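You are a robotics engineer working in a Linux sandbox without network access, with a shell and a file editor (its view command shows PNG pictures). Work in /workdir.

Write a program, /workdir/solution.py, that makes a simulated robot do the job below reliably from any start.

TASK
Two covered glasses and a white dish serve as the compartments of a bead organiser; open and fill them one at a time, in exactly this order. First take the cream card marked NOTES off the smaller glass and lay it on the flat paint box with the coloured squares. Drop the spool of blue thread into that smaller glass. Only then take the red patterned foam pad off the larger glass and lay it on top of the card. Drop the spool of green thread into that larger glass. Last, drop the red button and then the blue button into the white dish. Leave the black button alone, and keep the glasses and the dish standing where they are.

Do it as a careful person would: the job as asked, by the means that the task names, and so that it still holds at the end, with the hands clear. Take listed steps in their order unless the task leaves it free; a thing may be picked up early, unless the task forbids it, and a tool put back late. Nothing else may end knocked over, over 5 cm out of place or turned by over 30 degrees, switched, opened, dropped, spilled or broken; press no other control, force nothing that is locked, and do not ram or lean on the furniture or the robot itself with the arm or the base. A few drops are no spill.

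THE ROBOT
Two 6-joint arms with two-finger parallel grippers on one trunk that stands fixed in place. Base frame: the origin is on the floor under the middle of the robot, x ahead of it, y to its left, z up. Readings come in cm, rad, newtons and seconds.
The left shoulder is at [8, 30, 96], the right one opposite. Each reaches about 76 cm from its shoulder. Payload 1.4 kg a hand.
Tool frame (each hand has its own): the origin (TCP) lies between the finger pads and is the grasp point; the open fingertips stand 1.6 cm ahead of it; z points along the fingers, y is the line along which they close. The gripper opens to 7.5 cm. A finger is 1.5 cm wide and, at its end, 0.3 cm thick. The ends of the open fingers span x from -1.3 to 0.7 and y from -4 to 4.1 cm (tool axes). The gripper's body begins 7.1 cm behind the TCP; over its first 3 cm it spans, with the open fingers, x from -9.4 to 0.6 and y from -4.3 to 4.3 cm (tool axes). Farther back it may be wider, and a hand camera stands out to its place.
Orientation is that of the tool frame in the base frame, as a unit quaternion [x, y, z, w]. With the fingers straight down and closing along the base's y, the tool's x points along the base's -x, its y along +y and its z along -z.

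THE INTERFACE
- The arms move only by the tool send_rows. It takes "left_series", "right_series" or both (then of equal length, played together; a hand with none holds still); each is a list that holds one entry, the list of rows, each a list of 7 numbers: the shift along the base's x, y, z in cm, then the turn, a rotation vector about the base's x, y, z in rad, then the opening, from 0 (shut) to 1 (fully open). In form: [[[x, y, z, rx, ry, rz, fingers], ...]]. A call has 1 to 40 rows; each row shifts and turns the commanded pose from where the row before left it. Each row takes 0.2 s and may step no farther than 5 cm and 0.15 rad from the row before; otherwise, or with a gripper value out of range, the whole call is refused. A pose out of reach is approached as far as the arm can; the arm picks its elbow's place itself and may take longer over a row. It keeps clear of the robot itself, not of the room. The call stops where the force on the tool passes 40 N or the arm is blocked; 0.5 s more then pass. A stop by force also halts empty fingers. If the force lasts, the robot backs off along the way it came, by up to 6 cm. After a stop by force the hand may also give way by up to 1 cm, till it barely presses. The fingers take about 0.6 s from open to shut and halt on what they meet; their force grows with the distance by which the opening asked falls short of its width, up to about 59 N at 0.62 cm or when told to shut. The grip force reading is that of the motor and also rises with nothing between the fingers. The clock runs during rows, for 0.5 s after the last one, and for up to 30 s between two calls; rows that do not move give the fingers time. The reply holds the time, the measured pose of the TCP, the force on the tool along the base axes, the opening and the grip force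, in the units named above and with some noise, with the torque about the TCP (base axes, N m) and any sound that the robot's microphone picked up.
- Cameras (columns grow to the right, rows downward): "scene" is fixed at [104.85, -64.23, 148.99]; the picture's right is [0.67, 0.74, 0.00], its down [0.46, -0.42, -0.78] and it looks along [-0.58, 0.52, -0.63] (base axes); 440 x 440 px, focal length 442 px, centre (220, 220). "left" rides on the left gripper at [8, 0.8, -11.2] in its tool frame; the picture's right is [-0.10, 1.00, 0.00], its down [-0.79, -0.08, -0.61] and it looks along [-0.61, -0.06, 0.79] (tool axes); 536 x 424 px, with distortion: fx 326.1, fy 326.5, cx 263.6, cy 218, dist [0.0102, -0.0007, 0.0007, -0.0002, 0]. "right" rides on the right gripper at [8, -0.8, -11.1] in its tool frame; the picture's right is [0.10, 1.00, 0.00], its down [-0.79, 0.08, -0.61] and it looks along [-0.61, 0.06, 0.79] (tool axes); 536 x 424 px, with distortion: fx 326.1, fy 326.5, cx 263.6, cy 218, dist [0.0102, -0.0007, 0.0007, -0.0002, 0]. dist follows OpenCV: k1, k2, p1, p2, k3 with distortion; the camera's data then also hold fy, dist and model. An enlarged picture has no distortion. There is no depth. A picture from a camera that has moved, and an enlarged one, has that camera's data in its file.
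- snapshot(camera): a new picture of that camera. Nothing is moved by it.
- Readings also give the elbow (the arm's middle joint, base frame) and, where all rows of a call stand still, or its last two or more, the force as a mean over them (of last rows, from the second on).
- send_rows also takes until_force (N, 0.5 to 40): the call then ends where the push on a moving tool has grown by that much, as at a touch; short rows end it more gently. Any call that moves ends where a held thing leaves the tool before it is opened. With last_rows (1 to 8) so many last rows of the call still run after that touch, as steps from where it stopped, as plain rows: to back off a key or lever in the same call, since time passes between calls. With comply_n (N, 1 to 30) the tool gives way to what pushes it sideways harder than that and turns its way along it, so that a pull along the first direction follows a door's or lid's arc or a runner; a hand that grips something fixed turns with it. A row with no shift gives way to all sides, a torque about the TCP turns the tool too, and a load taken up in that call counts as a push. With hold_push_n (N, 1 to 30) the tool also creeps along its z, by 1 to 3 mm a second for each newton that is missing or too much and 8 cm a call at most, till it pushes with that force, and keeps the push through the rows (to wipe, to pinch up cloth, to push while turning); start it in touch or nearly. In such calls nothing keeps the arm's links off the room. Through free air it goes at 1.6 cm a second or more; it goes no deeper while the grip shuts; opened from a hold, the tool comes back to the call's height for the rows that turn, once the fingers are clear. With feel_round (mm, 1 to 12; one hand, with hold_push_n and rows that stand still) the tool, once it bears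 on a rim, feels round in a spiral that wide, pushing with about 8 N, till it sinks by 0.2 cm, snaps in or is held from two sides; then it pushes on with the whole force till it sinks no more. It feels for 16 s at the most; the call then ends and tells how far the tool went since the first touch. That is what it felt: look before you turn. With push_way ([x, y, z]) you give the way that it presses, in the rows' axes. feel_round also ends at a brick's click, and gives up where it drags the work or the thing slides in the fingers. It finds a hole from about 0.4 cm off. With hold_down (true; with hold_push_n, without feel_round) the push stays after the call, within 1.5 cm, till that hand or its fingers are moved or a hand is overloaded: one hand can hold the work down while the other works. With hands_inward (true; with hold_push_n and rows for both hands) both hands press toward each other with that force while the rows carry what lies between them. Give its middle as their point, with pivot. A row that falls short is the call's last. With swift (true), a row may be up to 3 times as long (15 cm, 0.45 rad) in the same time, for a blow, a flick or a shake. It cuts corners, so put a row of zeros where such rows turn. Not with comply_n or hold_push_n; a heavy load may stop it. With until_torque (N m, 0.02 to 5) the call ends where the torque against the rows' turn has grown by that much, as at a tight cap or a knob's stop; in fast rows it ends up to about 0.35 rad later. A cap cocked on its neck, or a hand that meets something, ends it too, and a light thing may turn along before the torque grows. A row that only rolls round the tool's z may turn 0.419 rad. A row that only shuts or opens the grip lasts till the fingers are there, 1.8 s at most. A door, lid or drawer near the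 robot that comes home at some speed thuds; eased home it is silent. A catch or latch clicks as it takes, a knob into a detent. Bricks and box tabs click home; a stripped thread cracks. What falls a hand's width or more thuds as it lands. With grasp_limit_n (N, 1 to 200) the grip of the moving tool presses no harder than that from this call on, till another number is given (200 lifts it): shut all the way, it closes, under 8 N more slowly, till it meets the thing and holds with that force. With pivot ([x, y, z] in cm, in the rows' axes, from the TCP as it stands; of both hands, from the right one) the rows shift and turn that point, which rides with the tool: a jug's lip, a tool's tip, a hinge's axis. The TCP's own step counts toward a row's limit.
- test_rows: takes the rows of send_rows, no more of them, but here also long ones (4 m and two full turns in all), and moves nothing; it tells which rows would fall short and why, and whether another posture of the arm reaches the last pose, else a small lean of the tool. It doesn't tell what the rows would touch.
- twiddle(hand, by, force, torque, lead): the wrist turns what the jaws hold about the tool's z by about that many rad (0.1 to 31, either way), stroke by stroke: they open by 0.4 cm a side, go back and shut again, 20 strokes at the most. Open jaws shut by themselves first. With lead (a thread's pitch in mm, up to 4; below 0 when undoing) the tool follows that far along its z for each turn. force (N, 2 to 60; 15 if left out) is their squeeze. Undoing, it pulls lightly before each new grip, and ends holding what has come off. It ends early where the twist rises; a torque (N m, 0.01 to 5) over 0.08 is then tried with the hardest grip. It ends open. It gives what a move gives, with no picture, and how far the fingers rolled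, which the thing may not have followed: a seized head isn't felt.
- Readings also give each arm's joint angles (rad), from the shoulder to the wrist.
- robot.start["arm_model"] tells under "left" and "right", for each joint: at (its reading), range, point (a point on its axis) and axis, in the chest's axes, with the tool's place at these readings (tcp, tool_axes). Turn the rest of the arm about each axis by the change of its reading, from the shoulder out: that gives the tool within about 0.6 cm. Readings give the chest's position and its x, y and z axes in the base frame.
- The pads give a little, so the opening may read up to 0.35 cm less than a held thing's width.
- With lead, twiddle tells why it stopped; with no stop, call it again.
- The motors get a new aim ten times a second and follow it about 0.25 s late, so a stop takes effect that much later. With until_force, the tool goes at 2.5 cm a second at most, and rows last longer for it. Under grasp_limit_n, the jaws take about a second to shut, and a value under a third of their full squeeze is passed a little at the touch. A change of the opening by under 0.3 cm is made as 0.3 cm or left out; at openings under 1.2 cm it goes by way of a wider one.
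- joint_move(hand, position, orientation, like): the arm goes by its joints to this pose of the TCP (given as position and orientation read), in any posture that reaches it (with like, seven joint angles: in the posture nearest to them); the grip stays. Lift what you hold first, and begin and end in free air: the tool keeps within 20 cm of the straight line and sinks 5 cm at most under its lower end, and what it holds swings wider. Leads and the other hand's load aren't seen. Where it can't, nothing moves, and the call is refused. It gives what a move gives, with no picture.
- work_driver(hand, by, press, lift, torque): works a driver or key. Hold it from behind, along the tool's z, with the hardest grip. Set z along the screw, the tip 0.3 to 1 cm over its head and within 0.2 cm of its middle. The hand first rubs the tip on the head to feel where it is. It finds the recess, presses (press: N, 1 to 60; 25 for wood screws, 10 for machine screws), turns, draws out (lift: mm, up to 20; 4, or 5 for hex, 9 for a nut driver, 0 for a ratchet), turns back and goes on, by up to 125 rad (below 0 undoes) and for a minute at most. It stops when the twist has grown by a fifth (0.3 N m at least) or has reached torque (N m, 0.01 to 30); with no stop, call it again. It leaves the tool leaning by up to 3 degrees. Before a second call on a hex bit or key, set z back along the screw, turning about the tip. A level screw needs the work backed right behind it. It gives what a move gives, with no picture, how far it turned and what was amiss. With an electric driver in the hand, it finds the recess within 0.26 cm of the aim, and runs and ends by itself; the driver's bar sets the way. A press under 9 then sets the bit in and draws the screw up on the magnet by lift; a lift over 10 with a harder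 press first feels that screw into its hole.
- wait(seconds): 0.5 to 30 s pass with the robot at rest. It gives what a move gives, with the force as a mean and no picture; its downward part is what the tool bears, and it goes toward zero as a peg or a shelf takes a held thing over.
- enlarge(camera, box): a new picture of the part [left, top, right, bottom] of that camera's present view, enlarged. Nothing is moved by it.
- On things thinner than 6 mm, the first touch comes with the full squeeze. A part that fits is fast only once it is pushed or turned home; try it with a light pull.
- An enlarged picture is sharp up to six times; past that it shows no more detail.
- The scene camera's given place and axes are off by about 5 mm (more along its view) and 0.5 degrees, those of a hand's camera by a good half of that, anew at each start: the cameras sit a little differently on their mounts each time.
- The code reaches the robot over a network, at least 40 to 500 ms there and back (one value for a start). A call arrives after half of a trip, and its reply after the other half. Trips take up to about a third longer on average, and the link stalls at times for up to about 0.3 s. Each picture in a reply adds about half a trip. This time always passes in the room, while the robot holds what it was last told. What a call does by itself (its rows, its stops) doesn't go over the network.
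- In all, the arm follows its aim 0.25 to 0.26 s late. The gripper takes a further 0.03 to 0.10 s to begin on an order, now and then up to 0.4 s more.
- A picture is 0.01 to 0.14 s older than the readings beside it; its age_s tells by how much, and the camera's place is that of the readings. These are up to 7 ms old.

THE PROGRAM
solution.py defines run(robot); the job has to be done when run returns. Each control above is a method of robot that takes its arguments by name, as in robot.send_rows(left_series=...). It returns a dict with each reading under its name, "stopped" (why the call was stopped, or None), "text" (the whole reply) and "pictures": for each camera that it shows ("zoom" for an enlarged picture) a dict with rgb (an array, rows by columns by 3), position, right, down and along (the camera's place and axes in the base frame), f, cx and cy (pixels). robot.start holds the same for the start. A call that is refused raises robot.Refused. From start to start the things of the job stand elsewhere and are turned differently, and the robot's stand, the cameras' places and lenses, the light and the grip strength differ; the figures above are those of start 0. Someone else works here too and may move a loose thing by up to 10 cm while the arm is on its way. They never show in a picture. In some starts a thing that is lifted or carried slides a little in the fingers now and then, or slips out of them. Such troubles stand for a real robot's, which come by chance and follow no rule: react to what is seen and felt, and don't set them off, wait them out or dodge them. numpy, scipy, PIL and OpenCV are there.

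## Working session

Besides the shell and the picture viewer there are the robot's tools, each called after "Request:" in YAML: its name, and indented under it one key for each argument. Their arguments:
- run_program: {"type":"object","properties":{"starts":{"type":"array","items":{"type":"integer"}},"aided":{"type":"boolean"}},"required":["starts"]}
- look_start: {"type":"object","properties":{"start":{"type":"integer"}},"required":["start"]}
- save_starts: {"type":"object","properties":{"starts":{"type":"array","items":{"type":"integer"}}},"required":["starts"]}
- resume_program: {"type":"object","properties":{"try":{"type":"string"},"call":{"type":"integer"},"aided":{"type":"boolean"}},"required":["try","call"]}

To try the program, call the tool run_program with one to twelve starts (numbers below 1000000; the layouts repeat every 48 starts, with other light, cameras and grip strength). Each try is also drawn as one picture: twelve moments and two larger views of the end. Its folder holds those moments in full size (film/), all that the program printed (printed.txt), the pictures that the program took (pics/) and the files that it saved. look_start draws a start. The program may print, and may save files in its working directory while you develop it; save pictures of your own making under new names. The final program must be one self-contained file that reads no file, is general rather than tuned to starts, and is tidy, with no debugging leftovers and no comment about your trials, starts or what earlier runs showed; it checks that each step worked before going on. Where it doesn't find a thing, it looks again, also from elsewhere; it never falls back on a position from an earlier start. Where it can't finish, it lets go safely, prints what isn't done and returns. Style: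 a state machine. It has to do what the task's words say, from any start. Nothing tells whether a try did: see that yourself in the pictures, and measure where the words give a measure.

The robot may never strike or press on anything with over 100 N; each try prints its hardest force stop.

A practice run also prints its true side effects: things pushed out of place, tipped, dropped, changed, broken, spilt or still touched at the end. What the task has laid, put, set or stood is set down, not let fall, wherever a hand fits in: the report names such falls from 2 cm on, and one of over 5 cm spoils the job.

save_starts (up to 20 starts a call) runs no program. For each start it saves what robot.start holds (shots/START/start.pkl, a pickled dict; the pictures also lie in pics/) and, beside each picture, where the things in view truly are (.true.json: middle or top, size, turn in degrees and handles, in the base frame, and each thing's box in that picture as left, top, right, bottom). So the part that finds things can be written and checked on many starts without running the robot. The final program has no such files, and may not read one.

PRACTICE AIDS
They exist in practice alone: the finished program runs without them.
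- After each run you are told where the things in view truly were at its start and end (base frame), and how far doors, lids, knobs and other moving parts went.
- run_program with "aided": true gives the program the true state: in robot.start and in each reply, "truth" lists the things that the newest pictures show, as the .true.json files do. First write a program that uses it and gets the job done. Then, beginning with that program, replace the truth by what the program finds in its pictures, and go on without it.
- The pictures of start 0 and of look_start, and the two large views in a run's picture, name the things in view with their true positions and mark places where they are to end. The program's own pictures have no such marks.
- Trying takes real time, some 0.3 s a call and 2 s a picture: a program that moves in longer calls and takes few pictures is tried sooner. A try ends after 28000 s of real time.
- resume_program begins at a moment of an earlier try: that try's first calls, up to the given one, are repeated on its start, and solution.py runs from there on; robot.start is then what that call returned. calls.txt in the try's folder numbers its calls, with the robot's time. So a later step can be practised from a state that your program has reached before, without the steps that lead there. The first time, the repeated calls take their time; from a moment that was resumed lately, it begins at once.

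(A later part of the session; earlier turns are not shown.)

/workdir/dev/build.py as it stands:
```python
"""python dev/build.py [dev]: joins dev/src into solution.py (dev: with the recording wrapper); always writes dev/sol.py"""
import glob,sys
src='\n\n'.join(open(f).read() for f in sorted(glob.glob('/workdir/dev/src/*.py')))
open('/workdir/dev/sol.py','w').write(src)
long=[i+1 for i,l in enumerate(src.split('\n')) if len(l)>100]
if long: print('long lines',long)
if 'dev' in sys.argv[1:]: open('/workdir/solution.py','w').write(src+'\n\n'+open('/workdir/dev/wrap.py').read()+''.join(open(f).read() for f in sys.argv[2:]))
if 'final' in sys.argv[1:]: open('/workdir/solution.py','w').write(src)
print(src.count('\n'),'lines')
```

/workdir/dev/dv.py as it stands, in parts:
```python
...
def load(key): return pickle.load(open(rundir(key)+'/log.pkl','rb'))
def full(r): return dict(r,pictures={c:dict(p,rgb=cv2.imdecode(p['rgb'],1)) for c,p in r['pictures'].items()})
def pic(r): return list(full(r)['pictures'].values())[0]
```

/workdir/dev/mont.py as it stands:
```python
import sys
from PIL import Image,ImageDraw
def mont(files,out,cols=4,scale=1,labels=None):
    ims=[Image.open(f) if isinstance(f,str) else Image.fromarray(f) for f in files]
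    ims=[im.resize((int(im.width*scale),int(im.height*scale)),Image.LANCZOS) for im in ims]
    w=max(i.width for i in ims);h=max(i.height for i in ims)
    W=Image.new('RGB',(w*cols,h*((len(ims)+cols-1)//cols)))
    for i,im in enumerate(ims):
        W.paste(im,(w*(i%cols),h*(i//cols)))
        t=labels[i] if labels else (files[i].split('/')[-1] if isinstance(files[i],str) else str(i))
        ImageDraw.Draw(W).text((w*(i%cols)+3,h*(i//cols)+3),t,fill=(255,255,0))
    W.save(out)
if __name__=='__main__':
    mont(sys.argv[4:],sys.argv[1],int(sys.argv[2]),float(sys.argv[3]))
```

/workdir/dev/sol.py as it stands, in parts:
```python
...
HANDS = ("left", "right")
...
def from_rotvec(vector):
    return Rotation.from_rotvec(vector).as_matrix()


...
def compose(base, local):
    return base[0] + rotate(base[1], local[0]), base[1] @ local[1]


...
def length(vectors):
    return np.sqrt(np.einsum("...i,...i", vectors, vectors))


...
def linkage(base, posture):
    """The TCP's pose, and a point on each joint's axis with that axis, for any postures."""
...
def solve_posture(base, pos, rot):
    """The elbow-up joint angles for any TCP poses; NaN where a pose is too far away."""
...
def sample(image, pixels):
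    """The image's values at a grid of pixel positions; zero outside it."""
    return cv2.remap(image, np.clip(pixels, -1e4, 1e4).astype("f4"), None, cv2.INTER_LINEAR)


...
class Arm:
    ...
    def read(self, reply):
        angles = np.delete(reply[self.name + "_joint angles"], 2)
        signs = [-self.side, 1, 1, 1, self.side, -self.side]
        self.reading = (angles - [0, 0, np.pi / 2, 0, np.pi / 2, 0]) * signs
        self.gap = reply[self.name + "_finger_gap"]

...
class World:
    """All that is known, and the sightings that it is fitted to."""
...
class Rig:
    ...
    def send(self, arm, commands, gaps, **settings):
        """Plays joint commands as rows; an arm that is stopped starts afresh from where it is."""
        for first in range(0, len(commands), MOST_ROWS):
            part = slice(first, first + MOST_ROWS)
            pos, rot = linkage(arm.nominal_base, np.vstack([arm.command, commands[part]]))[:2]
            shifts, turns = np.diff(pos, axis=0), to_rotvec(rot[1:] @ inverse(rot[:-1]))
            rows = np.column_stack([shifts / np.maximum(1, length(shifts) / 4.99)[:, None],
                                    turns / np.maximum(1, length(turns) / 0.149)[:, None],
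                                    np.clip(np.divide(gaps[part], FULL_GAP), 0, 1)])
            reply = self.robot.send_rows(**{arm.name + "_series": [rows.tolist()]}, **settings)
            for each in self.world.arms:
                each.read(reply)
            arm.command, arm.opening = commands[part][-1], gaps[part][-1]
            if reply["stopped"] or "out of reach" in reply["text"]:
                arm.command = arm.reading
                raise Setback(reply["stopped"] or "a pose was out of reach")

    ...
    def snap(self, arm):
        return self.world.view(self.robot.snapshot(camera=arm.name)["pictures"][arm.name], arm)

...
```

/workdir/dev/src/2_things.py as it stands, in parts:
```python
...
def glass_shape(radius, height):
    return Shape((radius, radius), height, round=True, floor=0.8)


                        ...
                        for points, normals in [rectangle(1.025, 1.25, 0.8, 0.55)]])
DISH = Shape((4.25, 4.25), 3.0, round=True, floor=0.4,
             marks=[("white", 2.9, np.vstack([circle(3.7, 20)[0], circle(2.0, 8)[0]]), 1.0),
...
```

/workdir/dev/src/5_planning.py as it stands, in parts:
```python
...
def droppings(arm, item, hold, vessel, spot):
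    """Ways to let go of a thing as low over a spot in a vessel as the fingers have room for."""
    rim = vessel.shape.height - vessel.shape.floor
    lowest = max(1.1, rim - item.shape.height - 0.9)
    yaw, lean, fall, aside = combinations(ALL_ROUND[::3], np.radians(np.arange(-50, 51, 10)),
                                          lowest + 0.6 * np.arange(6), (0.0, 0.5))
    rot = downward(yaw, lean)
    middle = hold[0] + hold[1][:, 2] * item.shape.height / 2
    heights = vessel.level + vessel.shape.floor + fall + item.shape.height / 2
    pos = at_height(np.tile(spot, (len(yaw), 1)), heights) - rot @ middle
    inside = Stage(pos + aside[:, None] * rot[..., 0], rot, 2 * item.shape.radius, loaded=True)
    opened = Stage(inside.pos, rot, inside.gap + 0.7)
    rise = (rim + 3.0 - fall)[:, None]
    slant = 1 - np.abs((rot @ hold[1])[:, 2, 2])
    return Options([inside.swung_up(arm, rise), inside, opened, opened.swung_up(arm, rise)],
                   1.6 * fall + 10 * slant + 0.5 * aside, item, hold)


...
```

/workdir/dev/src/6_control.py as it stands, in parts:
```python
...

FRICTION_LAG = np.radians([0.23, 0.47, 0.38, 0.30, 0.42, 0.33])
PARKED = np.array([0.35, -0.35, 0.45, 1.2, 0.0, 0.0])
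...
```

View /workdir/pics/a.png

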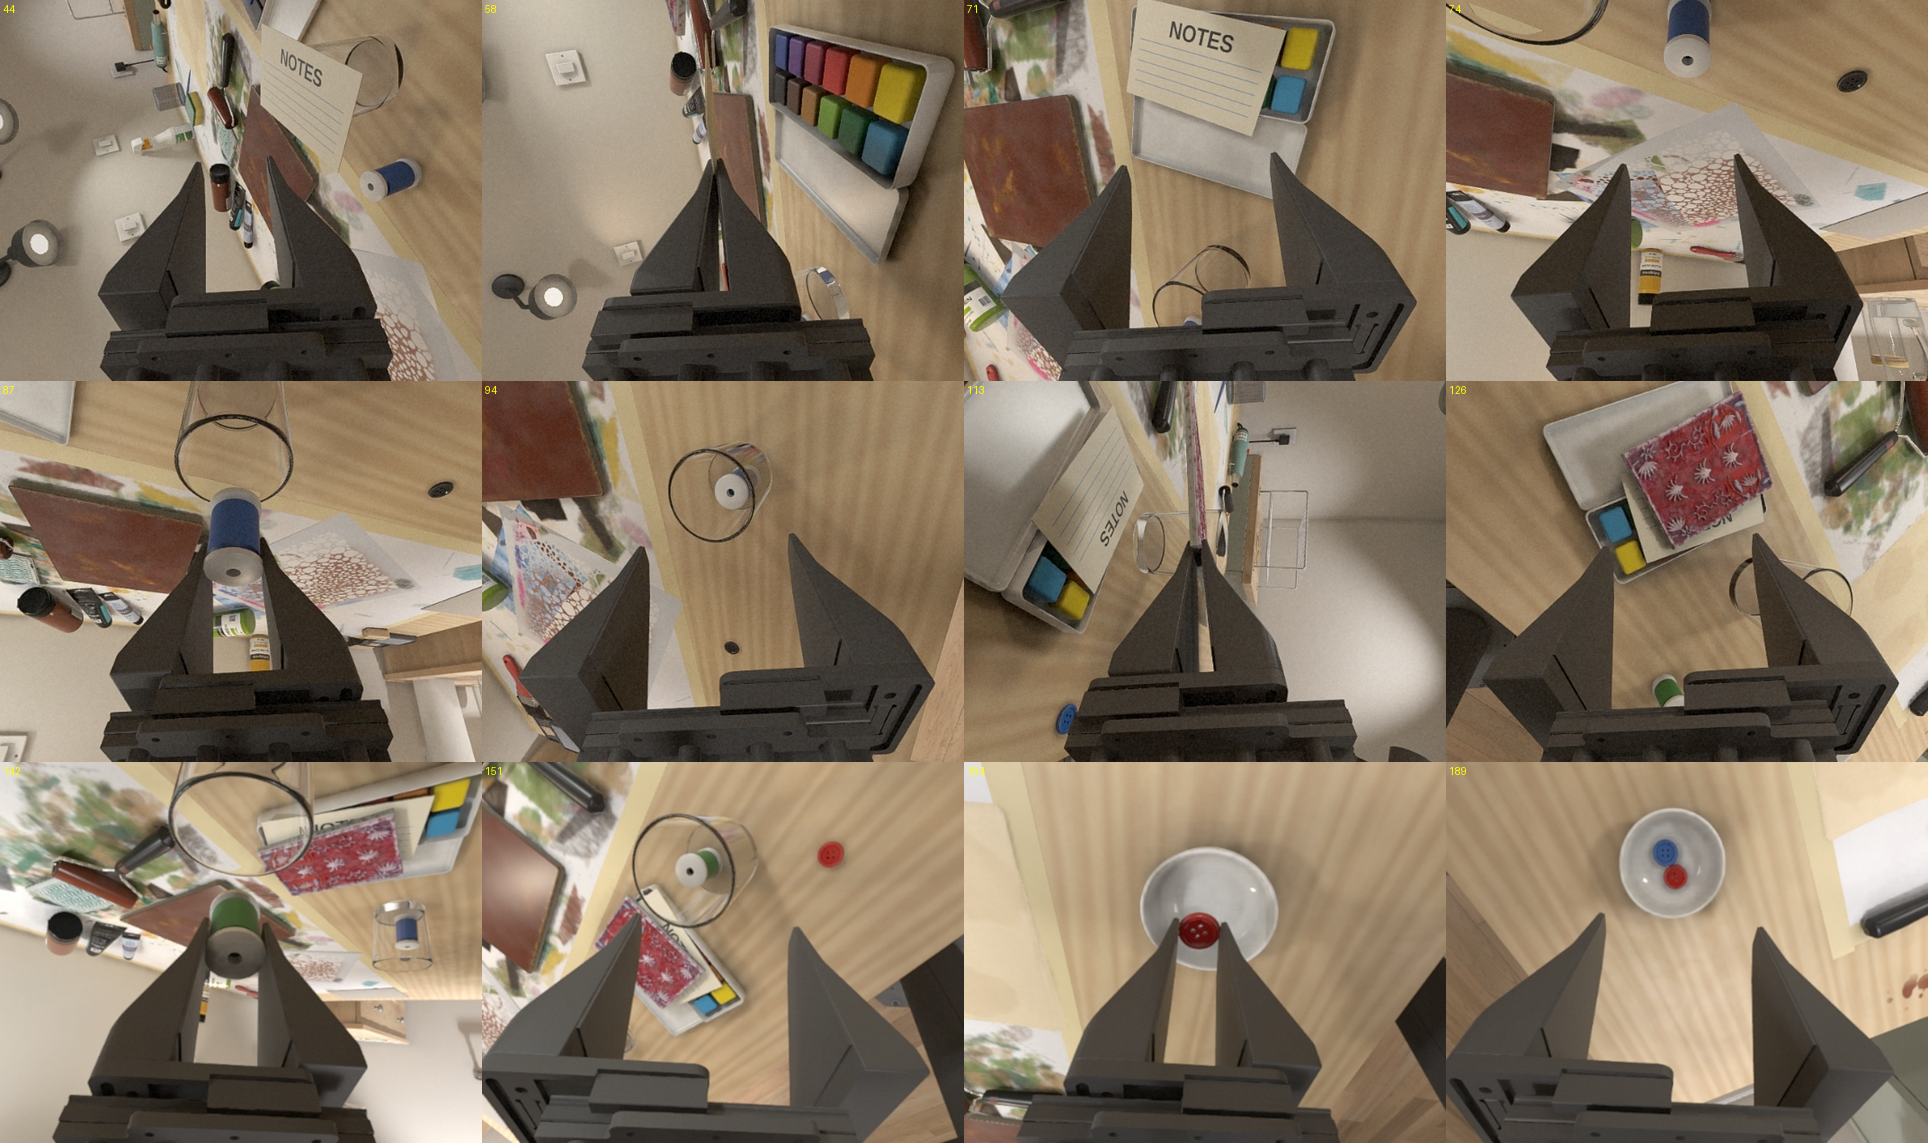

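```bash
cd /workdir && cat > dev/t8.py <<'EOF'
from dv import *
for key in sys.argv[1:]:
  L=load(key);w=World(full(L[0][2]));cmd={a.name:list(linkage(a.nominal_base,a.reading)[:2]) for a in w.arms};D={h:[] for h in HANDS};mv=[]
  for i,(n,k,r) in enumerate(L):
    if n=='send_rows':
        a=w.arms[0 if 'left_series' in k else 1];c=cmd[a.name];q0=a.reading;Q=[solve_posture(a.nominal_base,*c)]
        for row in k[a.name+'_series'][0]:
            c[0]=c[0]+row[:3];c[1]=from_rotvec(row[3:6])@c[1];Q.append(solve_posture(a.nominal_base,*c))
        for b in w.arms:b.read(r)
        D[a.name].append((i,len(Q)-1,np.degrees(a.reading-q0),np.degrees(Q[-1]-a.reading),np.degrees(Q[-1]-Q[max(0,len(Q)-5)])))
    if n=='snapshot' and k['camera']!='scene':
        a=w.arms[HANDS.index(k['camera'])];mv.append(length(compose(linkage(a.nominal_base,a.reading)[:2],a.mount)[0]-r['pictures'][a.name]['position']))
  print('picture vs reading',np.percentile(mv,[50,90,100]))
  for h in HANDS:
    E=np.array([d[3] for d in D[h]]);M=np.array([d[4] for d in D[h]]);A=np.array([d[2] for d in D[h]])
    for lo,hi in((.2,1),(1,3),(3,99)):
        print(h,lo,'+',np.array([np.median(E[(M[:,j]>lo)&(M[:,j]<hi)&(A[:,j]>.3),j]) for j in range(6)]),'-',np.array([np.median(E[(M[:,j]<-lo)&(M[:,j]>-hi)&(A[:,j]<-.3),j]) for j in range(6)]))
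  if len(sys.argv)==2:
    for d in D['right'][9:28]: print(d[0],d[1],'moved',d[2],'lead',d[3])
EOF
python dev/t8.py 12 2>/dev/null
```

```text
picture vs reading [0.04 0.08 0.11]
left 0.2 + [-0.    0.83  0.13 -0.01  0.49  0.11] - [-0.45 -0.86 -0.87 -0.08  0.11 -0.23]
left 1 + [0.04 0.7  0.24 0.73 0.14 0.5 ] - [-0.27 -0.88 -0.35 -0.33 -0.42 -0.4 ]
left 3 + [0.4  0.52 0.38 0.37 0.45 0.51] - [-0.2  -0.41 -0.36 -0.72 -0.4  -0.47]
right 0.2 + [ nan 0.78 0.4  0.19 0.14 0.08] - [ 0.1  -0.37 -0.84 -0.17 -0.24 -0.11]
right 1 + [0.22 0.68 0.45 0.2  0.24 0.29] - [-0.23 -1.03 -0.54 -0.09 -0.34   nan]
right 3 + [0.16 0.7  0.58 0.13 0.45 0.4 ] - [-0.15 -0.64 -0.45 -0.21 -0.37 -0.28]
40 7 moved [-16.27  34.26 -37.82  40.11  11.97 -23.89] lead [-0.2   0.67 -0.69  0.51  0.45 -0.32]
42 17 moved [ -7.33 -52.08  24.64  -0.97 -42.97 -71.68] lead [ 0.15 -0.07  0.13  0.13 -0.53 -0.19]
128 15 moved [ 53.63  51.11 -39.94  -7.62  -1.83 -27.22] lead [ 0.29  0.72 -0.4  -0.09 -0.29 -0.21]
130 10 moved [ 0.06  8.71 -2.69  1.2   0.8  -0.23] lead [ 0.18  0.72 -0.47  0.07  0.2   0.07]
132 2 moved [-0.17  0.69 -0.69 -0.11 -0.4   0.34] lead [ 0.04  0.41  0.03 -0.25 -0.1   0.11]
133 2 moved [ 0.11 -0.11  0.29  0.    0.29 -0.23] lead [ 0.16 -0.52  0.48 -0.13  0.2  -0.12]
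134 8 moved [-0.11  6.25 -2.58  1.03  0.52 -0.11] lead [-0.04  1.22 -1.23  0.56  0.06  0.26]
135 2 moved [ 0.11  1.2  -1.15  0.57 -0.4   0.4 ] lead [ 0.01  0.78 -0.84  0.25 -0.26  0.03]
136 2 moved [ 0.   -0.11  0.23 -0.29  0.11 -0.4 ] lead [-0.15 -0.66  0.34 -0.24  0.02 -0.06]
137 2 moved [-0.11 -0.63  0.92 -0.4  -0.23  0.34] lead [-0.04 -0.37 -0.63  0.32 -0.04  0.06]
138 4 moved [ 0.11  0.11 -0.34  0.4   0.4  -0.34] lead [ 0.1   0.65 -0.88  0.27  0.17 -0.16]
139 2 moved [ 0.06  0.29 -0.8   0.29  0.23 -0.06] lead [ 0.04  0.37 -0.08 -0.01 -0.06 -0.1 ]
140 8 moved [-0.06 -7.39  3.95 -1.66 -0.8   0.57] lead [ 0.01 -1.13  0.69 -0.39 -0.37  0.07]
141 16 moved [-11.23   2.58 -19.02 -13.41  12.38   6.7 ] lead [-0.08  0.67  0.   -0.77  0.08  0.36]
143 4 moved [ 0.23  0.63 -0.23  0.4  -0.29  0.  ] lead [ 0.15  0.04  0.99 -1.17 -0.47  0.36]
144 11 moved [ 0.06  7.51 -2.06  0.29 -0.52  0.11] lead [ 0.05  0.5   0.41 -0.38 -0.18  0.08]
145 2 moved [-0.06  0.    0.    0.11  0.4  -0.29] lead [-0.1   0.15  1.19 -1.1   0.14 -0.09]
146 2 moved [ 0.   -0.11  1.6  -1.15 -0.29  0.17] lead [-0.02  0.22  0.32 -0.47 -0.17  0.2 ]
147 2 moved [ 0.06  0.11 -0.92  0.92  0.23  0.  ] lead [-0.08  0.36 -0.17 -0.27  0.19 -0.08]
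```

```bash
cd /workdir && sed -i 's/floor=0.8)/floor=1.15)/;s/floor=0.4,/floor=0.8,/' dev/src/2_things.py && sed -i 's/np.radians(\[0.23, 0.47, 0.38, 0.30, 0.42, 0.33\])/np.radians([0.2, 0.65, 0.48, 0.28, 0.36, 0.3])/' dev/src/6_control.py && sed -i 's/lowest = max(1.1,/lowest = max(0.9,/' dev/src/5_planning.py && python dev/build.py dev
```

```text
long lines [1319, 1322, 1325, 1333, 1339, 1350, 1392, 1427]
1439 lines
```

Request:
run_program:
  starts: [0,1,3,5,7,13,25,43]

```text
start 0: the program ran to its end; ended at 385 s after 168 calls; force stops 0; side effects: none; picture: runs/009_start0/film.png
truly, at the start (base frame, cm): chipboard journal card middle [57.1, 22.3, 88.1], turned -59.0 degrees; paint box middle [46.8, 2.4, 80.8], turned 12.0 degrees; thread spool middle [39.3, 24.2, 82.1], turned -42.0 degrees; glass of colour wash middle [57.1, 22.3, 84.0], turned -149.0 degrees; damask foam stamp middle [46.2, -26.1, 89.6], turned -143.0 degrees; thread spool middle [44.9, -46.3, 82.1], turned 5.0 degrees; rinse glass middle [46.2, -26.1, 84.6], turned -143.0 degrees; button middle [47.6, -36.0, 80.2], turned -168.0 degrees; glue dish middle [60.8, -47.4, 81.5], turned -99.0 degrees; button middle [43.4, -15.6, 80.2], turned -30.0 degrees; button middle [59.0, 33.3, 80.2], turned -90.0 degrees
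truly, at the end (base frame, cm): chipboard journal card middle [47.6, 0.2, 81.6], turned 10.0 degrees; paint box middle [46.8, 2.4, 80.8], turned 12.0 degrees; thread spool middle [57.4, 22.4, 82.6], turned -84.0 degrees; glass of colour wash middle [57.1, 22.3, 84.0], turned -149.0 degrees; damask foam stamp middle [49.2, 0.2, 82.2], turned -81.0 degrees; thread spool middle [47.1, -25.8, 83.3], turned 40.0 degrees; rinse glass middle [46.2, -26.1, 84.6], turned -143.0 degrees; button middle [60.5, -48.7, 81.0], turned 157.0 degrees; glue dish middle [60.8, -47.4, 81.5], turned -99.0 degrees; button middle [61.1, -46.3, 81.0], turned -24.0 degrees; button middle [59.0, 33.3, 80.2], turned -90.0 degrees
truly, parts that move: sienna brayer roller turns from 0 (shut) to 360 (open) degrees: 0 at the start, 0 to 0 on the way, 0 at the end; spare black brayer roller turns from 0 (shut) to 360 (open) degrees: 0 at the start, 0 to 0 on the way, 0 at the end

start 1: the program ran to its end; ended at 397 s after 156 calls; force stops 0; side effects: none; picture: runs/009_start1/film.png
truly, at the start (base frame, cm): chipboard journal card middle [42.8, 19.5, 88.1], turned 155.0 degrees; paint box middle [52.6, 2.3, 80.8], turned -168.0 degrees; thread spool middle [60.1, 18.3, 82.1], turned -93.0 degrees; glass of colour wash middle [42.8, 19.5, 84.0], turned 65.0 degrees; damask foam stamp middle [45.5, -18.7, 89.6], turned 105.0 degrees; thread spool middle [41.2, -28.6, 82.1], turned 82.0 degrees; rinse glass middle [45.5, -18.7, 84.6], turned 105.0 degrees; button middle [54.1, -41.6, 80.2], turned -25.0 degrees; glue dish middle [58.9, -30.0, 81.5], turned 162.0 degrees; button middle [47.5, -10.7, 80.2], turned 73.0 degrees; button middle [59.0, 38.8,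 80.2], turned -90.0 degrees; sienna brayer middle [77.5, -9.0, 81.3], turned -89.0 degrees; bottom tea-dyed page middle [81.0, -33.5, 80.0], its own corners [[66.7, -23.2, 80.0], [67.4, -44.8, 80.1], [95.3, -43.8, 80.0], [94.6, -22.2, 80.0]], 100% lying open; spare black brayer middle [76.8, -54.0, 81.3], turned -87.0 degrees; middle tea-dyed page middle [81.3, -33.9, 80.1], its own corners [[67.4, -23.0, 80.0], [67.3, -44.6, 80.1], [95.2, -44.8, 80.0], [95.3, -23.2, 80.1]], 100% lying open; top tea-dyed page middle [81.6, -34.3, 80.1], its own corners [[68.2, -22.8, 80.1], [67.1, -44.4, 80.1], [95.0, -45.8, 80.1], [96.1, -24.2, 80.1]], 100% lying open
truly, at the end (base frame, cm): chipboard journal card middle [52.5, 4.1, 81.7], turned 60.0 degrees; paint box middle [52.5, 2.3, 80.8], turned -168.0 degrees; thread spool middle [42.8, 19.4, 83.3], turned -113.0 degrees; glass of colour wash middle [42.8, 19.5, 84.0], turned 65.0 degrees; damask foam stamp middle [52.4, 5.1, 82.2], turned 144.0 degrees; thread spool middle [46.9, -19.4, 83.3], turned 115.0 degrees; rinse glass middle [45.5, -18.7, 84.6], turned 105.0 degrees; button middle [54.1, -50.5, 80.2], turned -32.0 degrees; glue dish middle [58.9, -30.0, 81.5], turned 162.0 degrees; button middle [58.9, -28.9, 81.0], turned -130.0 degrees; button middle [59.0, 38.8, 80.2], turned -90.0 degrees
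truly, parts that move: sienna brayer roller turns from 0 (shut) to 360 (open) degrees: 0 at the start, 0 to 0 on the way, 0 at the end; spare black brayer roller turns from 0 (shut) to 360 (open) degrees: 0 at the start, 0 to 0 on the way, 0 at the end

start 3: the program ran to its end; ended at 414 s after 162 calls; force stops 0; side effects: none; picture: runs/009_start3/film.png
truly, at the start (base frame, cm): chipboard journal card middle [45.1, 22.9, 88.1], turned 70.0 degrees; paint box middle [47.4, 8.7, 80.8], turned 1.0 degrees; thread spool middle [53.2, 32.0, 82.1], turned 95.0 degrees; glass of colour wash middle [45.1, 22.9, 84.0], turned -20.0 degrees; damask foam stamp middle [45.4, -22.3, 89.6], turned 96.0 degrees; thread spool middle [54.5, -30.8, 82.1], turned 134.0 degrees; rinse glass middle [45.4, -22.3, 84.6], turned 96.0 degrees; button middle [54.0, -23.4, 80.2], turned -57.0 degrees; glue dish middle [51.6, -40.3, 81.5], turned 86.0 degrees; button middle [38.7, -1.0, 80.2], turned -113.0 degrees; button middle [59.0, 43.5, 80.2], turned -90.0 degrees; sienna brayer middle [77.5, -29.0, 81.3], turned -89.0 degrees
truly, at the end (base frame, cm): chipboard journal card middle [48.1, 6.7, 81.7], turned 2.0 degrees; paint box middle [47.3, 8.7, 80.8], turned 1.0 degrees; thread spool middle [45.6, 22.8, 83.3], turned 84.0 degrees; glass of colour wash middle [45.1, 22.9, 84.0], turned -20.0 degrees; damask foam stamp middle [48.9, 8.5, 82.2], turned 108.0 degrees; thread spool middle [45.2, -21.6, 83.3], turned 151.0 degrees; rinse glass middle [45.4, -22.3, 84.6], turned 96.0 degrees; button middle [51.7, -41.3, 81.0], turned 70.0 degrees; glue dish middle [51.6, -40.3, 81.5], turned 85.0 degrees; button middle [51.8, -39.1, 81.2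], turned -143.0 degrees; button middle [59.0, 43.5, 80.2], turned -90.0 degrees
truly, parts that move: sienna brayer roller turns from 0 (shut) to 360 (open) degrees: 0 at the start, 0 to 0 on the way, 0 at the end

start 5: the program ran to its end; ended at 325 s after 158 calls; force stops 1, the hardest at 40 N; side effects: none; picture: runs/009_start5/film.png
truly, at the start (base frame, cm): chipboard journal card middle [43.9, 46.3, 88.1], turned 144.0 degrees; paint box middle [48.1, 23.8, 80.8], turned -117.0 degrees; thread spool middle [57.9, 49.5, 82.1], turned -86.0 degrees; glass of colour wash middle [43.9, 46.3, 84.0], turned 54.0 degrees; damask foam stamp middle [43.0, -0.1, 89.6], turned -49.0 degrees; thread spool middle [48.0, -16.0, 82.1], turned -168.0 degrees; rinse glass middle [43.0, -0.1, 84.6], turned -49.0 degrees; button middle [40.6, -24.7, 80.2], turned -70.0 degrees; glue dish middle [57.1, -13.1, 81.5], turned -12.0 degrees; button middle [40.2, 7.0, 80.2], turned -84.0 degrees; button middle [59.0, 62.4, 80.2], turned -90.0 degrees; spare black brayer middle [76.8, -49.0, 81.3], turned -87.0 degrees; bottom tea-dyed page middle [81.0, -28.5, 80.0], its own corners [[66.7, -18.2, 80.0], [67.4, -39.8, 80.1], [95.3, -38.8, 80.0], [94.6, -17.2, 80.0]], 100% lying open; middle tea-dyed page middle [81.3, -28.9, 80.1], its own corners [[67.4, -18.0, 80.0], [67.3, -39.6, 80.1], [95.2, -39.8, 80.0], [95.3, -18.2, 80.1]], 100% lying open; top tea-dyed page middle [81.6, -29.3, 80.1], its own corners [[68.2, -17.8, 80.1], [67.1, -39.4, 80.1], [95.0, -40.8, 80.1], [96.1, -19.2, 80.1]], 100% lying open; sienna brayer middle [77.5, -4.0, 81.3], turned -89.0 degrees
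truly, at the end (base frame, cm): chipboard journal card middle [47.2, 23.7, 81.7], turned 143.0 degrees; paint box middle [48.1, 23.8, 80.8], turned -117.0 degrees; thread spool middle [44.1, 46.2, 83.3], turned -79.0 degrees; glass of colour wash middle [43.9, 46.3, 84.0], turned 54.0 degrees; damask foam stamp middle [47.5, 24.1, 82.2], turned -80.0 degrees; thread spool middle [43.6, 0.5, 83.3], turned -177.0 degrees; rinse glass middle [43.0, -0.1, 84.6], turned -49.0 degrees; button middle [57.0, -14.3, 81.0], turned 19.0 degrees; glue dish middle [57.1, -13.1, 81.5], turned -12.0 degrees; button middle [38.8, 5.5, 80.2], turned -78.0 degrees; sienna brayer middle [77.5, -4.0, 81.3], turned -89.0 degrees
truly, parts that move: sienna brayer roller turns from 0 (shut) to 360 (open) degrees: 0 at the start, 0 to 0 on the way, 0 at the end

start 7: the program ran to its end; ended at 395 s after 167 calls; force stops 0; side effects: none; picture: runs/009_start7/film.png
truly, at the start (base frame, cm): chipboard journal card middle [60.9, 43.3, 88.1], turned -174.0 degrees; paint box middle [56.7, 28.6, 80.8], turned 92.0 degrees; thread spool middle [53.4, 63.7, 82.1], turned -54.0 degrees; glass of colour wash middle [60.9, 43.3, 84.0], turned 96.0 degrees; damask foam stamp middle [40.3, 19.4, 89.6], turned 159.0 degrees; thread spool middle [39.8, 4.8, 82.1], turned 118.0 degrees; rinse glass middle [40.3, 19.4, 84.6], turned 159.0 degrees; button middle [45.9, -1.5, 80.2], turned -80.0 degrees; glue dish middle [59.0, 5.9, 81.5], turned 102.0 degrees; button middle [39.2, 34.6, 80.2], turned 9.0 degrees; button middle [59.0, 66.8, 80.2], turned -90.0 degrees; bottom tea-dyed page middle [81.0, -28.5, 80.0], its own corners [[66.7, -18.2, 80.0], [67.4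, -39.8, 80.1], [95.3, -38.8, 80.0], [94.6, -17.2, 80.0]], 100% lying open; middle tea-dyed page middle [81.3, -28.9, 80.1], its own corners [[67.4, -18.0, 80.0], [67.3, -39.6, 80.1], [95.2, -39.8, 80.0], [95.3, -18.2, 80.1]], 100% lying open; top tea-dyed page middle [81.6, -29.3, 80.1], its own corners [[68.2, -17.8, 80.1], [67.1, -39.4, 80.1], [95.0, -40.8, 80.1], [96.1, -19.2, 80.1]], 100% lying open; sienna brayer middle [77.5, -4.0, 81.3], turned -89.0 degrees
truly, at the end (base frame, cm): chipboard journal card middle [60.2, 28.1, 81.7], turned 152.0 degrees; paint box middle [56.7, 28.6, 80.8], turned 92.0 degrees; thread spool middle [61.1, 43.6, 83.3], turned -69.0 degrees; glass of colour wash middle [60.9, 43.3, 84.0], turned 96.0 degrees; damask foam stamp middle [61.8, 28.0, 82.2], turned -119.0 degrees; thread spool middle [40.7, 19.4, 83.3], turned 134.0 degrees; rinse glass middle [40.3, 19.4, 84.6], turned 159.0 degrees; button middle [59.4, 4.5, 81.0], turned -171.0 degrees; glue dish middle [59.0, 5.9, 81.5], turned 102.0 degrees; button middle [59.4, 6.7, 81.0], turned -43.0 degrees
truly, parts that move: sienna brayer roller turns from 0 (shut) to 360 (open) degrees: 0 at the start, 0 to 0 on the way, 0 at the end

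start 13: the program ran to its end; ended at 433 s after 173 calls; force stops 0; side effects: none; picture: runs/009_start13/film.png
truly, at the start (base frame, cm): chipboard journal card middle [55.1, 27.7, 88.1], turned 76.0 degrees; paint box middle [67.2, 7.8, 80.8], turned 13.0 degrees; thread spool middle [67.3, 33.2, 82.1], turned -65.0 degrees; glass of colour wash middle [55.1, 27.7, 84.0], turned -15.0 degrees; damask foam stamp middle [50.2, -13.0, 89.6], turned 145.0 degrees; thread spool middle [63.5, -20.0, 82.1], turned 3.0 degrees; rinse glass middle [50.2, -13.0, 84.6], turned 145.0 degrees; button middle [51.4, -30.0, 80.2], turned 39.0 degrees; glue dish middle [63.4, -34.9, 81.5], turned -13.0 degrees; button middle [64.6, -4.4, 80.2], turned -79.0 degrees
truly, at the end (base frame, cm): chipboard journal card middle [67.3, 5.6, 81.7], turned 18.0 degrees; paint box middle [67.2, 7.8, 80.8], turned 13.0 degrees; thread spool middle [60.5, 30.9, 82.1], turned -68.0 degrees; glass of colour wash middle [55.6, 27.9, 84.0], turned -9.0 degrees; damask foam stamp middle [68.5, 6.1, 82.2], turned 114.0 degrees; thread spool middle [49.6, -12.4, 83.3], turned 16.0 degrees; rinse glass middle [50.2, -13.0, 84.6], turned 145.0 degrees; button middle [63.7, -36.3, 81.0], turned 2.0 degrees; glue dish middle [63.4, -34.9, 81.5], turned -13.0 degrees; button middle [63.0, -34.2, 81.0], turned -34.0 degrees
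truly, parts that move: sienna brayer roller turns from 0 (shut) to 360 (open) degrees: 0 at the start, 0 to 0 on the way, 0 at the end; spare black brayer roller turns from 0 (shut) to 360 (open) degrees: 0 at the start, 0 to 0 on the way, 0 at the end

start 25: the program ran to its end; ended at 194 s after 82 calls; force stops 0; side effects: none; picture: runs/009_start25/film.png
truly, at the start (base frame, cm): chipboard journal card middle [52.1, 13.5, 88.1], turned -26.0 degrees; paint box middle [66.6, -0.9, 80.8], turned -84.0 degrees; thread spool middle [66.2, 32.3, 82.1], turned -173.0 degrees; glass of colour wash middle [52.1, 13.5, 84.0], turned -116.0 degrees; damask foam stamp middle [67.1, -17.8, 89.6], turned 116.0 degrees; thread spool middle [48.2, -19.3, 82.1], turned -148.0 degrees; rinse glass middle [67.1, -17.8, 84.6], turned 116.0 degrees; button middle [51.2, -47.5, 80.2], turned -122.0 degrees; glue dish middle [64.8, -40.9, 81.5], turned 42.0 degrees; button middle [50.1, 4.4, 80.2], turned 43.0 degrees; button middle [69.0, 38.2, 80.2], turned -90.0 degrees
truly, at the end (base frame, cm): chipboard journal card middle [65.1, -1.6, 81.7], turned 3.0 degrees; paint box middle [66.6, -0.9, 80.8], turned -84.0 degrees; thread spool middle [52.4, 12.9, 83.3], turned 166.0 degrees; glass of colour wash middle [52.1, 13.5, 84.0], turned -116.0 degrees; damask foam stamp middle [67.1, -17.8, 89.6], turned 116.0 degrees; thread spool middle [48.2, -19.3, 82.1], turned -148.0 degrees; rinse glass middle [67.1, -17.8, 84.6], turned 116.0 degrees; button middle [51.2, -47.5, 80.2], turned -122.0 degrees; glue dish middle [64.8, -40.9, 81.5], turned 42.0 degrees; button middle [50.1, 4.4, 80.2], turned 43.0 degrees
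truly, parts that move: sienna brayer roller turns from 0 (shut) to 360 (open) degrees: 0 at the start, 0 to 0 on the way, 0 at the end

start 43: the program ran to its end; ended at 453 s after 217 calls; force stops 0; side effects: none; picture: runs/009_start43/film.png
truly, at the start (base frame, cm): chipboard journal card middle [51.3, 46.8, 88.1], turned 155.0 degrees; paint box middle [56.9, 23.0, 80.8], turned 12.0 degrees; thread spool middle [49.4, 55.9, 82.1], turned -2.0 degrees; glass of colour wash middle [51.3, 46.8, 84.0], turned 65.0 degrees; damask foam stamp middle [53.5, 6.4, 89.6], turned 91.0 degrees; thread spool middle [45.2, -7.3, 82.1], turned 155.0 degrees; rinse glass middle [53.5, 6.4, 84.6], turned 91.0 degrees; button middle [43.5, -1.8, 80.2], turned -32.0 degrees; glue dish middle [64.0, -7.3, 81.5], turned 136.0 degrees; button middle [44.5, 7.1, 80.2], turned 176.0 degrees; button middle [64.0, 60.5, 80.2], turned -90.0 degrees; sienna brayer middle [82.5, -14.0, 81.3], turned -89.0 degrees
truly, at the end (base frame, cm): chipboard journal card middle [58.4, 19.7, 81.7], turned 177.0 degrees; paint box middle [56.9, 23.0, 80.8], turned 12.0 degrees; thread spool middle [51.0, 46.7, 83.3], turned 22.0 degrees; glass of colour wash middle [51.3, 46.8, 84.0], turned 65.0 degrees; damask foam stamp middle [59.5, 18.9, 82.2], turned 81.0 degrees; thread spool middle [45.0, -13.4, 82.1], turned 157.0 degrees; rinse glass middle [53.5, 6.4, 84.6], turned 91.0 degrees; button middle [64.2, -8.6, 81.0], turned -6.0 degrees; glue dish middle [64.0, -7.3, 81.5], turned 136.0 degrees; button middle [64.4, -5.8, 81.0], turned 64.0 degrees
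truly, parts that move: sienna brayer roller turns from 0 (shut) to 360 (open) degrees: 0 at the start, 0 to 0 on the way, 0 at the end
```

```bash
cd /workdir; for d in runs/009_*; do echo == $d; egrep -v '^$|glide err|^#|^    [\[{]|saw [^M]*$|File|\^|~~' $d/printed.txt | sed 's/saw.*\] MOVED/MOVED/' | cut -c1-300; done
```

```text
== runs/009_start0
   #108 MOVED foam pad [ 1.47 -0.5  -0.25]
   #140 MOVED white dish [ 0.46 -0.58 -0.03]
   #146 MOVED white dish [-0.57  0.46 -0.02]
   #158 MOVED white dish [ 1.08 -0.12  0.01]
END t=384 calls 169 cpu 23
== runs/009_start1
   #61 MOVED card [ 0.4  -0.4   0.01]
   #102 MOVED foam pad [-0.21  0.7  -0.17]
END t=397 calls 157 cpu 23
== runs/009_start13
   #44 MOVED card [0.54 0.56 0.01]
END t=433 calls 174 cpu 20
== runs/009_start25
   #60 MOVED card [ 0.93 -0.53  0.07]
Traceback (most recent call last):
AttributeError: 'NoneType' object has no attribute 'rot'
END t=194 calls 83 cpu 11
== runs/009_start3
   #43 MOVED blue spool [ 0.05 -0.01  0.03]
END t=413 calls 163 cpu 25
== runs/009_start43
   #60 MOVED card [ 0.75 -0.67 -0.02]
NOT SEEN
NOT SEEN
NOT SEEN
NOT SEEN
NOT SEEN
NOT SEEN
NOT SEEN
NOT SEEN
NOT SEEN
NOT SEEN
NOT SEEN
   #142 MOVED card [ 0.77  0.26 -0.94]
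   #152 MOVED foam pad [ 0.64 -0.66  0.12]
END t=453 calls 218 cpu 26
== runs/009_start5
   #62 MOVED card [ 1.03 -0.99  0.23]
NOT SEEN
   #158 stopped in row 1 (right hand): the force on the tool passed its limit at 40 N (the readings are from after the stop); the commanded pose is now the measured one ['stops so far: 1, the hardest at 40 N', 'stopped in row 1 (right hand): the force on the tool passed its limit at 40 N (the readin
Traceback (most recent call last):
<run_path>.Setback: stopped in row 1 (right hand): the force on the tool passed its limit at 40 N (the readings are from after the stop); the commanded pose is now the measured one
END t=325 calls 159 cpu 21
== runs/009_start7
   #63 MOVED card [ 0.84 -0.5  -0.02]
   #104 MOVED foam pad [ 0.93 -0.14 -0.18]
END t=395 calls 168 cpu 20
```

```bash
cd /workdir && f(){ grep -v '^$' runs/009_start$1/printed.txt | sed -n "/PLAN $2/,/$3/p" | grep -v 'glide err' | cut -c1-150| head -${4:-12}; }; f 1 "red button" RELEASE; echo; f 13 "blue spool" RELEASE; echo; f 43 "green spool" RELEASE; echo; f 43 "foam pad" RELEASE 9; echo; grep -v '^$' runs/009_start5/printed.txt | sed -n '/PLAN blue button/,/stopped/p' | cut -c1-150; for s in 0 3 7 43; do grep 'CARRY' runs/009_start$s/printed.txt | sed 's/.*gap//' | tr '\n' ' '; echo; done
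```

```text
#119 t=303 PLAN red button right [ 42.77 -18.4   97.75] gap 7.5 0.0
#120 t=307 APPROACH red button right [ 24.82 -36.89  99.51] gap 7.5 0.0
   #122 saw ['red button'] corr [0.06 0.08 0.01]
#122 t=311 GRASP red button right [ 53.78 -41.22  88.18] gap 4.19 0.1
   #124 saw [] corr [0. 0. 0.]
#129 t=326 CARRY red button right [ 53.43 -41.41  84.72] gap 0.0 32.5
   #131 saw ['white dish'] corr [ 0.05  0.11 -0.02]
#131 t=330 RELEASE red button right [ 58.42 -30.54  87.47] gap 0.0 32.6

#67 t=177 PLAN blue spool right [57.44 -3.01 98.83] gap 7.45 0.0
#68 t=182 APPROACH blue spool left [25.84 36.57 99.86] gap 7.5 0.0
   #70 saw ['blue spool'] corr [-0.05 -0.04 -0.07]
#70 t=187 GRASP blue spool left [66.96 32.49 91.98] gap 5.6 0.1
   #72 saw [] corr [0. 0. 0.]
#79 t=206 CARRY blue spool left [67.03 32.27 86.76] gap 0.0 25.6
   #81 saw ['card', 'blue button'] corr [0.05 0.07 0.04]
#81 t=210 RELEASE blue spool left [55.59 27.67 94.23] gap 0.0 25.4

#152 t=312 PLAN green spool left [55.34 23.25 93.84] gap 7.5 0.1
#153 t=316 APPROACH green spool left [25.94 36.4  99.46] gap 7.5 0.0
   #155 saw ['white dish', 'green spool'] corr [-0.14  0.02 -0.19]
#155 t=321 GRASP green spool left [46.13 -7.33 92.17] gap 5.6 0.2
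   #157 saw [] corr [0. 0. 0.]
#164 t=338 CARRY green spool left [46.26 -7.06 86.92] gap 0.0 30.2
   #166 saw ['white dish'] corr [-0.16 -0.14 -0.18]
#166 t=341 RELEASE green spool left [54.18  6.27 95.99] gap 0.0 30.1

#84 t=183 PLAN foam pad left [51.06 44.51 96.85] gap 7.5 0.1
#85 t=187 APPROACH foam pad left [25.46 36.03 99.67] gap 7.5 0.1
   #87 saw ['card'] corr [-0.01  0.1   0.02]
NOT SEEN
   #89 saw ['foam pad', 'card', 'white dish', 'red button', 'blue button'] corr [ 0.03  0.05 -0.01]
#89 t=196 APPROACH foam pad left [ 47.5   14.74 109.48] gap 7.47 0.0
   #91 saw ['card'] corr [-0.03 -0.01  0.05]
NOT SEEN
   #93 saw ['foam pad', 'card', 'white dish', 'red button', 'blue button'] corr [ 0.1  0.1 -0. ]

#141 t=293 PLAN blue button right [ 52.81 -12.36  94.07] gap 7.49 0.1
#142 t=298 APPROACH blue button right [ 25.21 -36.59  99.38] gap 7.49 0.1
   #144 saw [] corr [0. 0. 0.]
NOT SEEN
   #146 saw ['blue button'] corr [ 0.07 -0.29 -0.15]
#146 t=309 APPROACH blue button right [28.04  3.01 99.55] gap 7.49 0.1
   #148 saw ['blue button'] corr [-0.07 -0.11 -0.07]
#148 t=312 GRASP blue button right [39.42  6.83 88.17] gap 4.21 0.0
   #149 glide err [0.07 0.01 0.25] tilt 88 F [-1.2, -0.7, 1.4] gap 4.21
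   #150 saw [] corr [0. 0. 0.]
   #154 glide err [0.18 0.02 0.13] tilt 90 F [-5.2, -5.9, -0.4] gap 4.21
   #157 glide err [-0.04  0.05  0.17] tilt 90 F [3.7, 3.9, -0.5] gap 4.21
   #158 stopped in row 1 (right hand): the force on the tool passed its limit at 40 N (the readings are from after the stop); the commanded pose is no
 0.19 24.7  2.64 23.8  0.42 27.2  2.58 22.5  2.07 22.1  2.06 21.4  2.06 21.8 
 0.16 24.4  2.62 24.0  0.42 28.3  2.62 22.1  2.08 23.0  2.05 20.5 
 0.16 26.8  2.62 21.2  0.43 27.1  2.59 23.8  2.05 23.4  2.05 21.5 
 0.15 23.2  2.58 22.1  0.44 25.4  0.44 26.1  0.0 30.2  2.09 22.7  2.09 22.1 
```

```bash
cd /workdir && cat > dev/show.py <<'EOF'
"""show.py cols scale run:call,call ..."""
from dv import *
ims=[];lab=[]
for a in sys.argv[3:]:
    k,N=a.split(':');L=load(k)
    for i in map(int,N.split(',')): ims.append((255*(pic(L[i][2])['rgb']/255.)**.75).astype('u1'));lab.append(f'{k}:{i}')
mont(ims,'/workdir/pics/a.png',int(sys.argv[1]),float(sys.argv[2]),lab)
EOF
grep -v '^$' runs/009_start25/printed.txt | head -8 | cut -c1-420; grep -n -v send_rows runs/009_start25/calls.txt | head -22 | awk '{printf "%s ",$1}'; python dev/show.py 4 0.85 5:144,146,148,150 43:87,142 0:140,158
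```

```text
#0 t=0 SURVEY card
    {'foam pad': ([67.7, -18.1], 2), 'card': ([52.6, 13.2], 3), 'paint box': ([67.2, -1.4], 3), 'white dish': ([65.3, -41.6], 1), 'blue spool': ([66.9, 32.0], 3), 'green spool': ([48.7, -19.8], 5), 'red button': ([51.7, -48.1], 2), 'blue button': ([50.8, 4.1], 3), 'black button': ([69.7, 37.9], 1), 'smaller glass': ([52.6, 13.2], 0), 'larger glass': ([67.7, -18.1], 0)}
    [ 0.8  -0.09 -0.05] [-0.16  0.24  0.21  0.12 -0.07  2.13] [-0.02  0.04  0.02]
    [ 1.42 -0.37  0.01] [-0.55  0.02  0.5   2.69  0.9  -1.49] [-0.14 -0.03  0.23]
#18 t=32 CALIBRATE card
    {'card': ([52.2, 13.4], 6), 'paint box': ([66.7, -1.1], 9), 'white dish': ([64.7, -41.3], 3), 'blue spool': ([66.5, 32.2], 4), 'green spool': ([48.1, -19.5], 6), 'red button': ([51.0, -47.8], 3), 'blue button': ([50.2, 4.3], 6), 'black button': ([69.4, 38.1], 2), 'smaller glass': ([52.2, 13.4], 0)}
    [ 0.54 -0.12 -0.09] [ 0.16 -0.19  0.36  0.79 -0.59  3.13] [-0.02  0.23  0.22]
    [ 1.23 -0.25 -0.25] [-0.31  0.14 -0.44  4.05  0.86 -1.36] [-0.11  0.01  0.23]
5:5 6:6 7:7 8:8 10:10 12:12 15:15 17:17 20:20 22:22 24:24 26:26 28:28 31:31 33:33 35:35 37:37 39:39 42:42 44:44 52:52 60:60 
```

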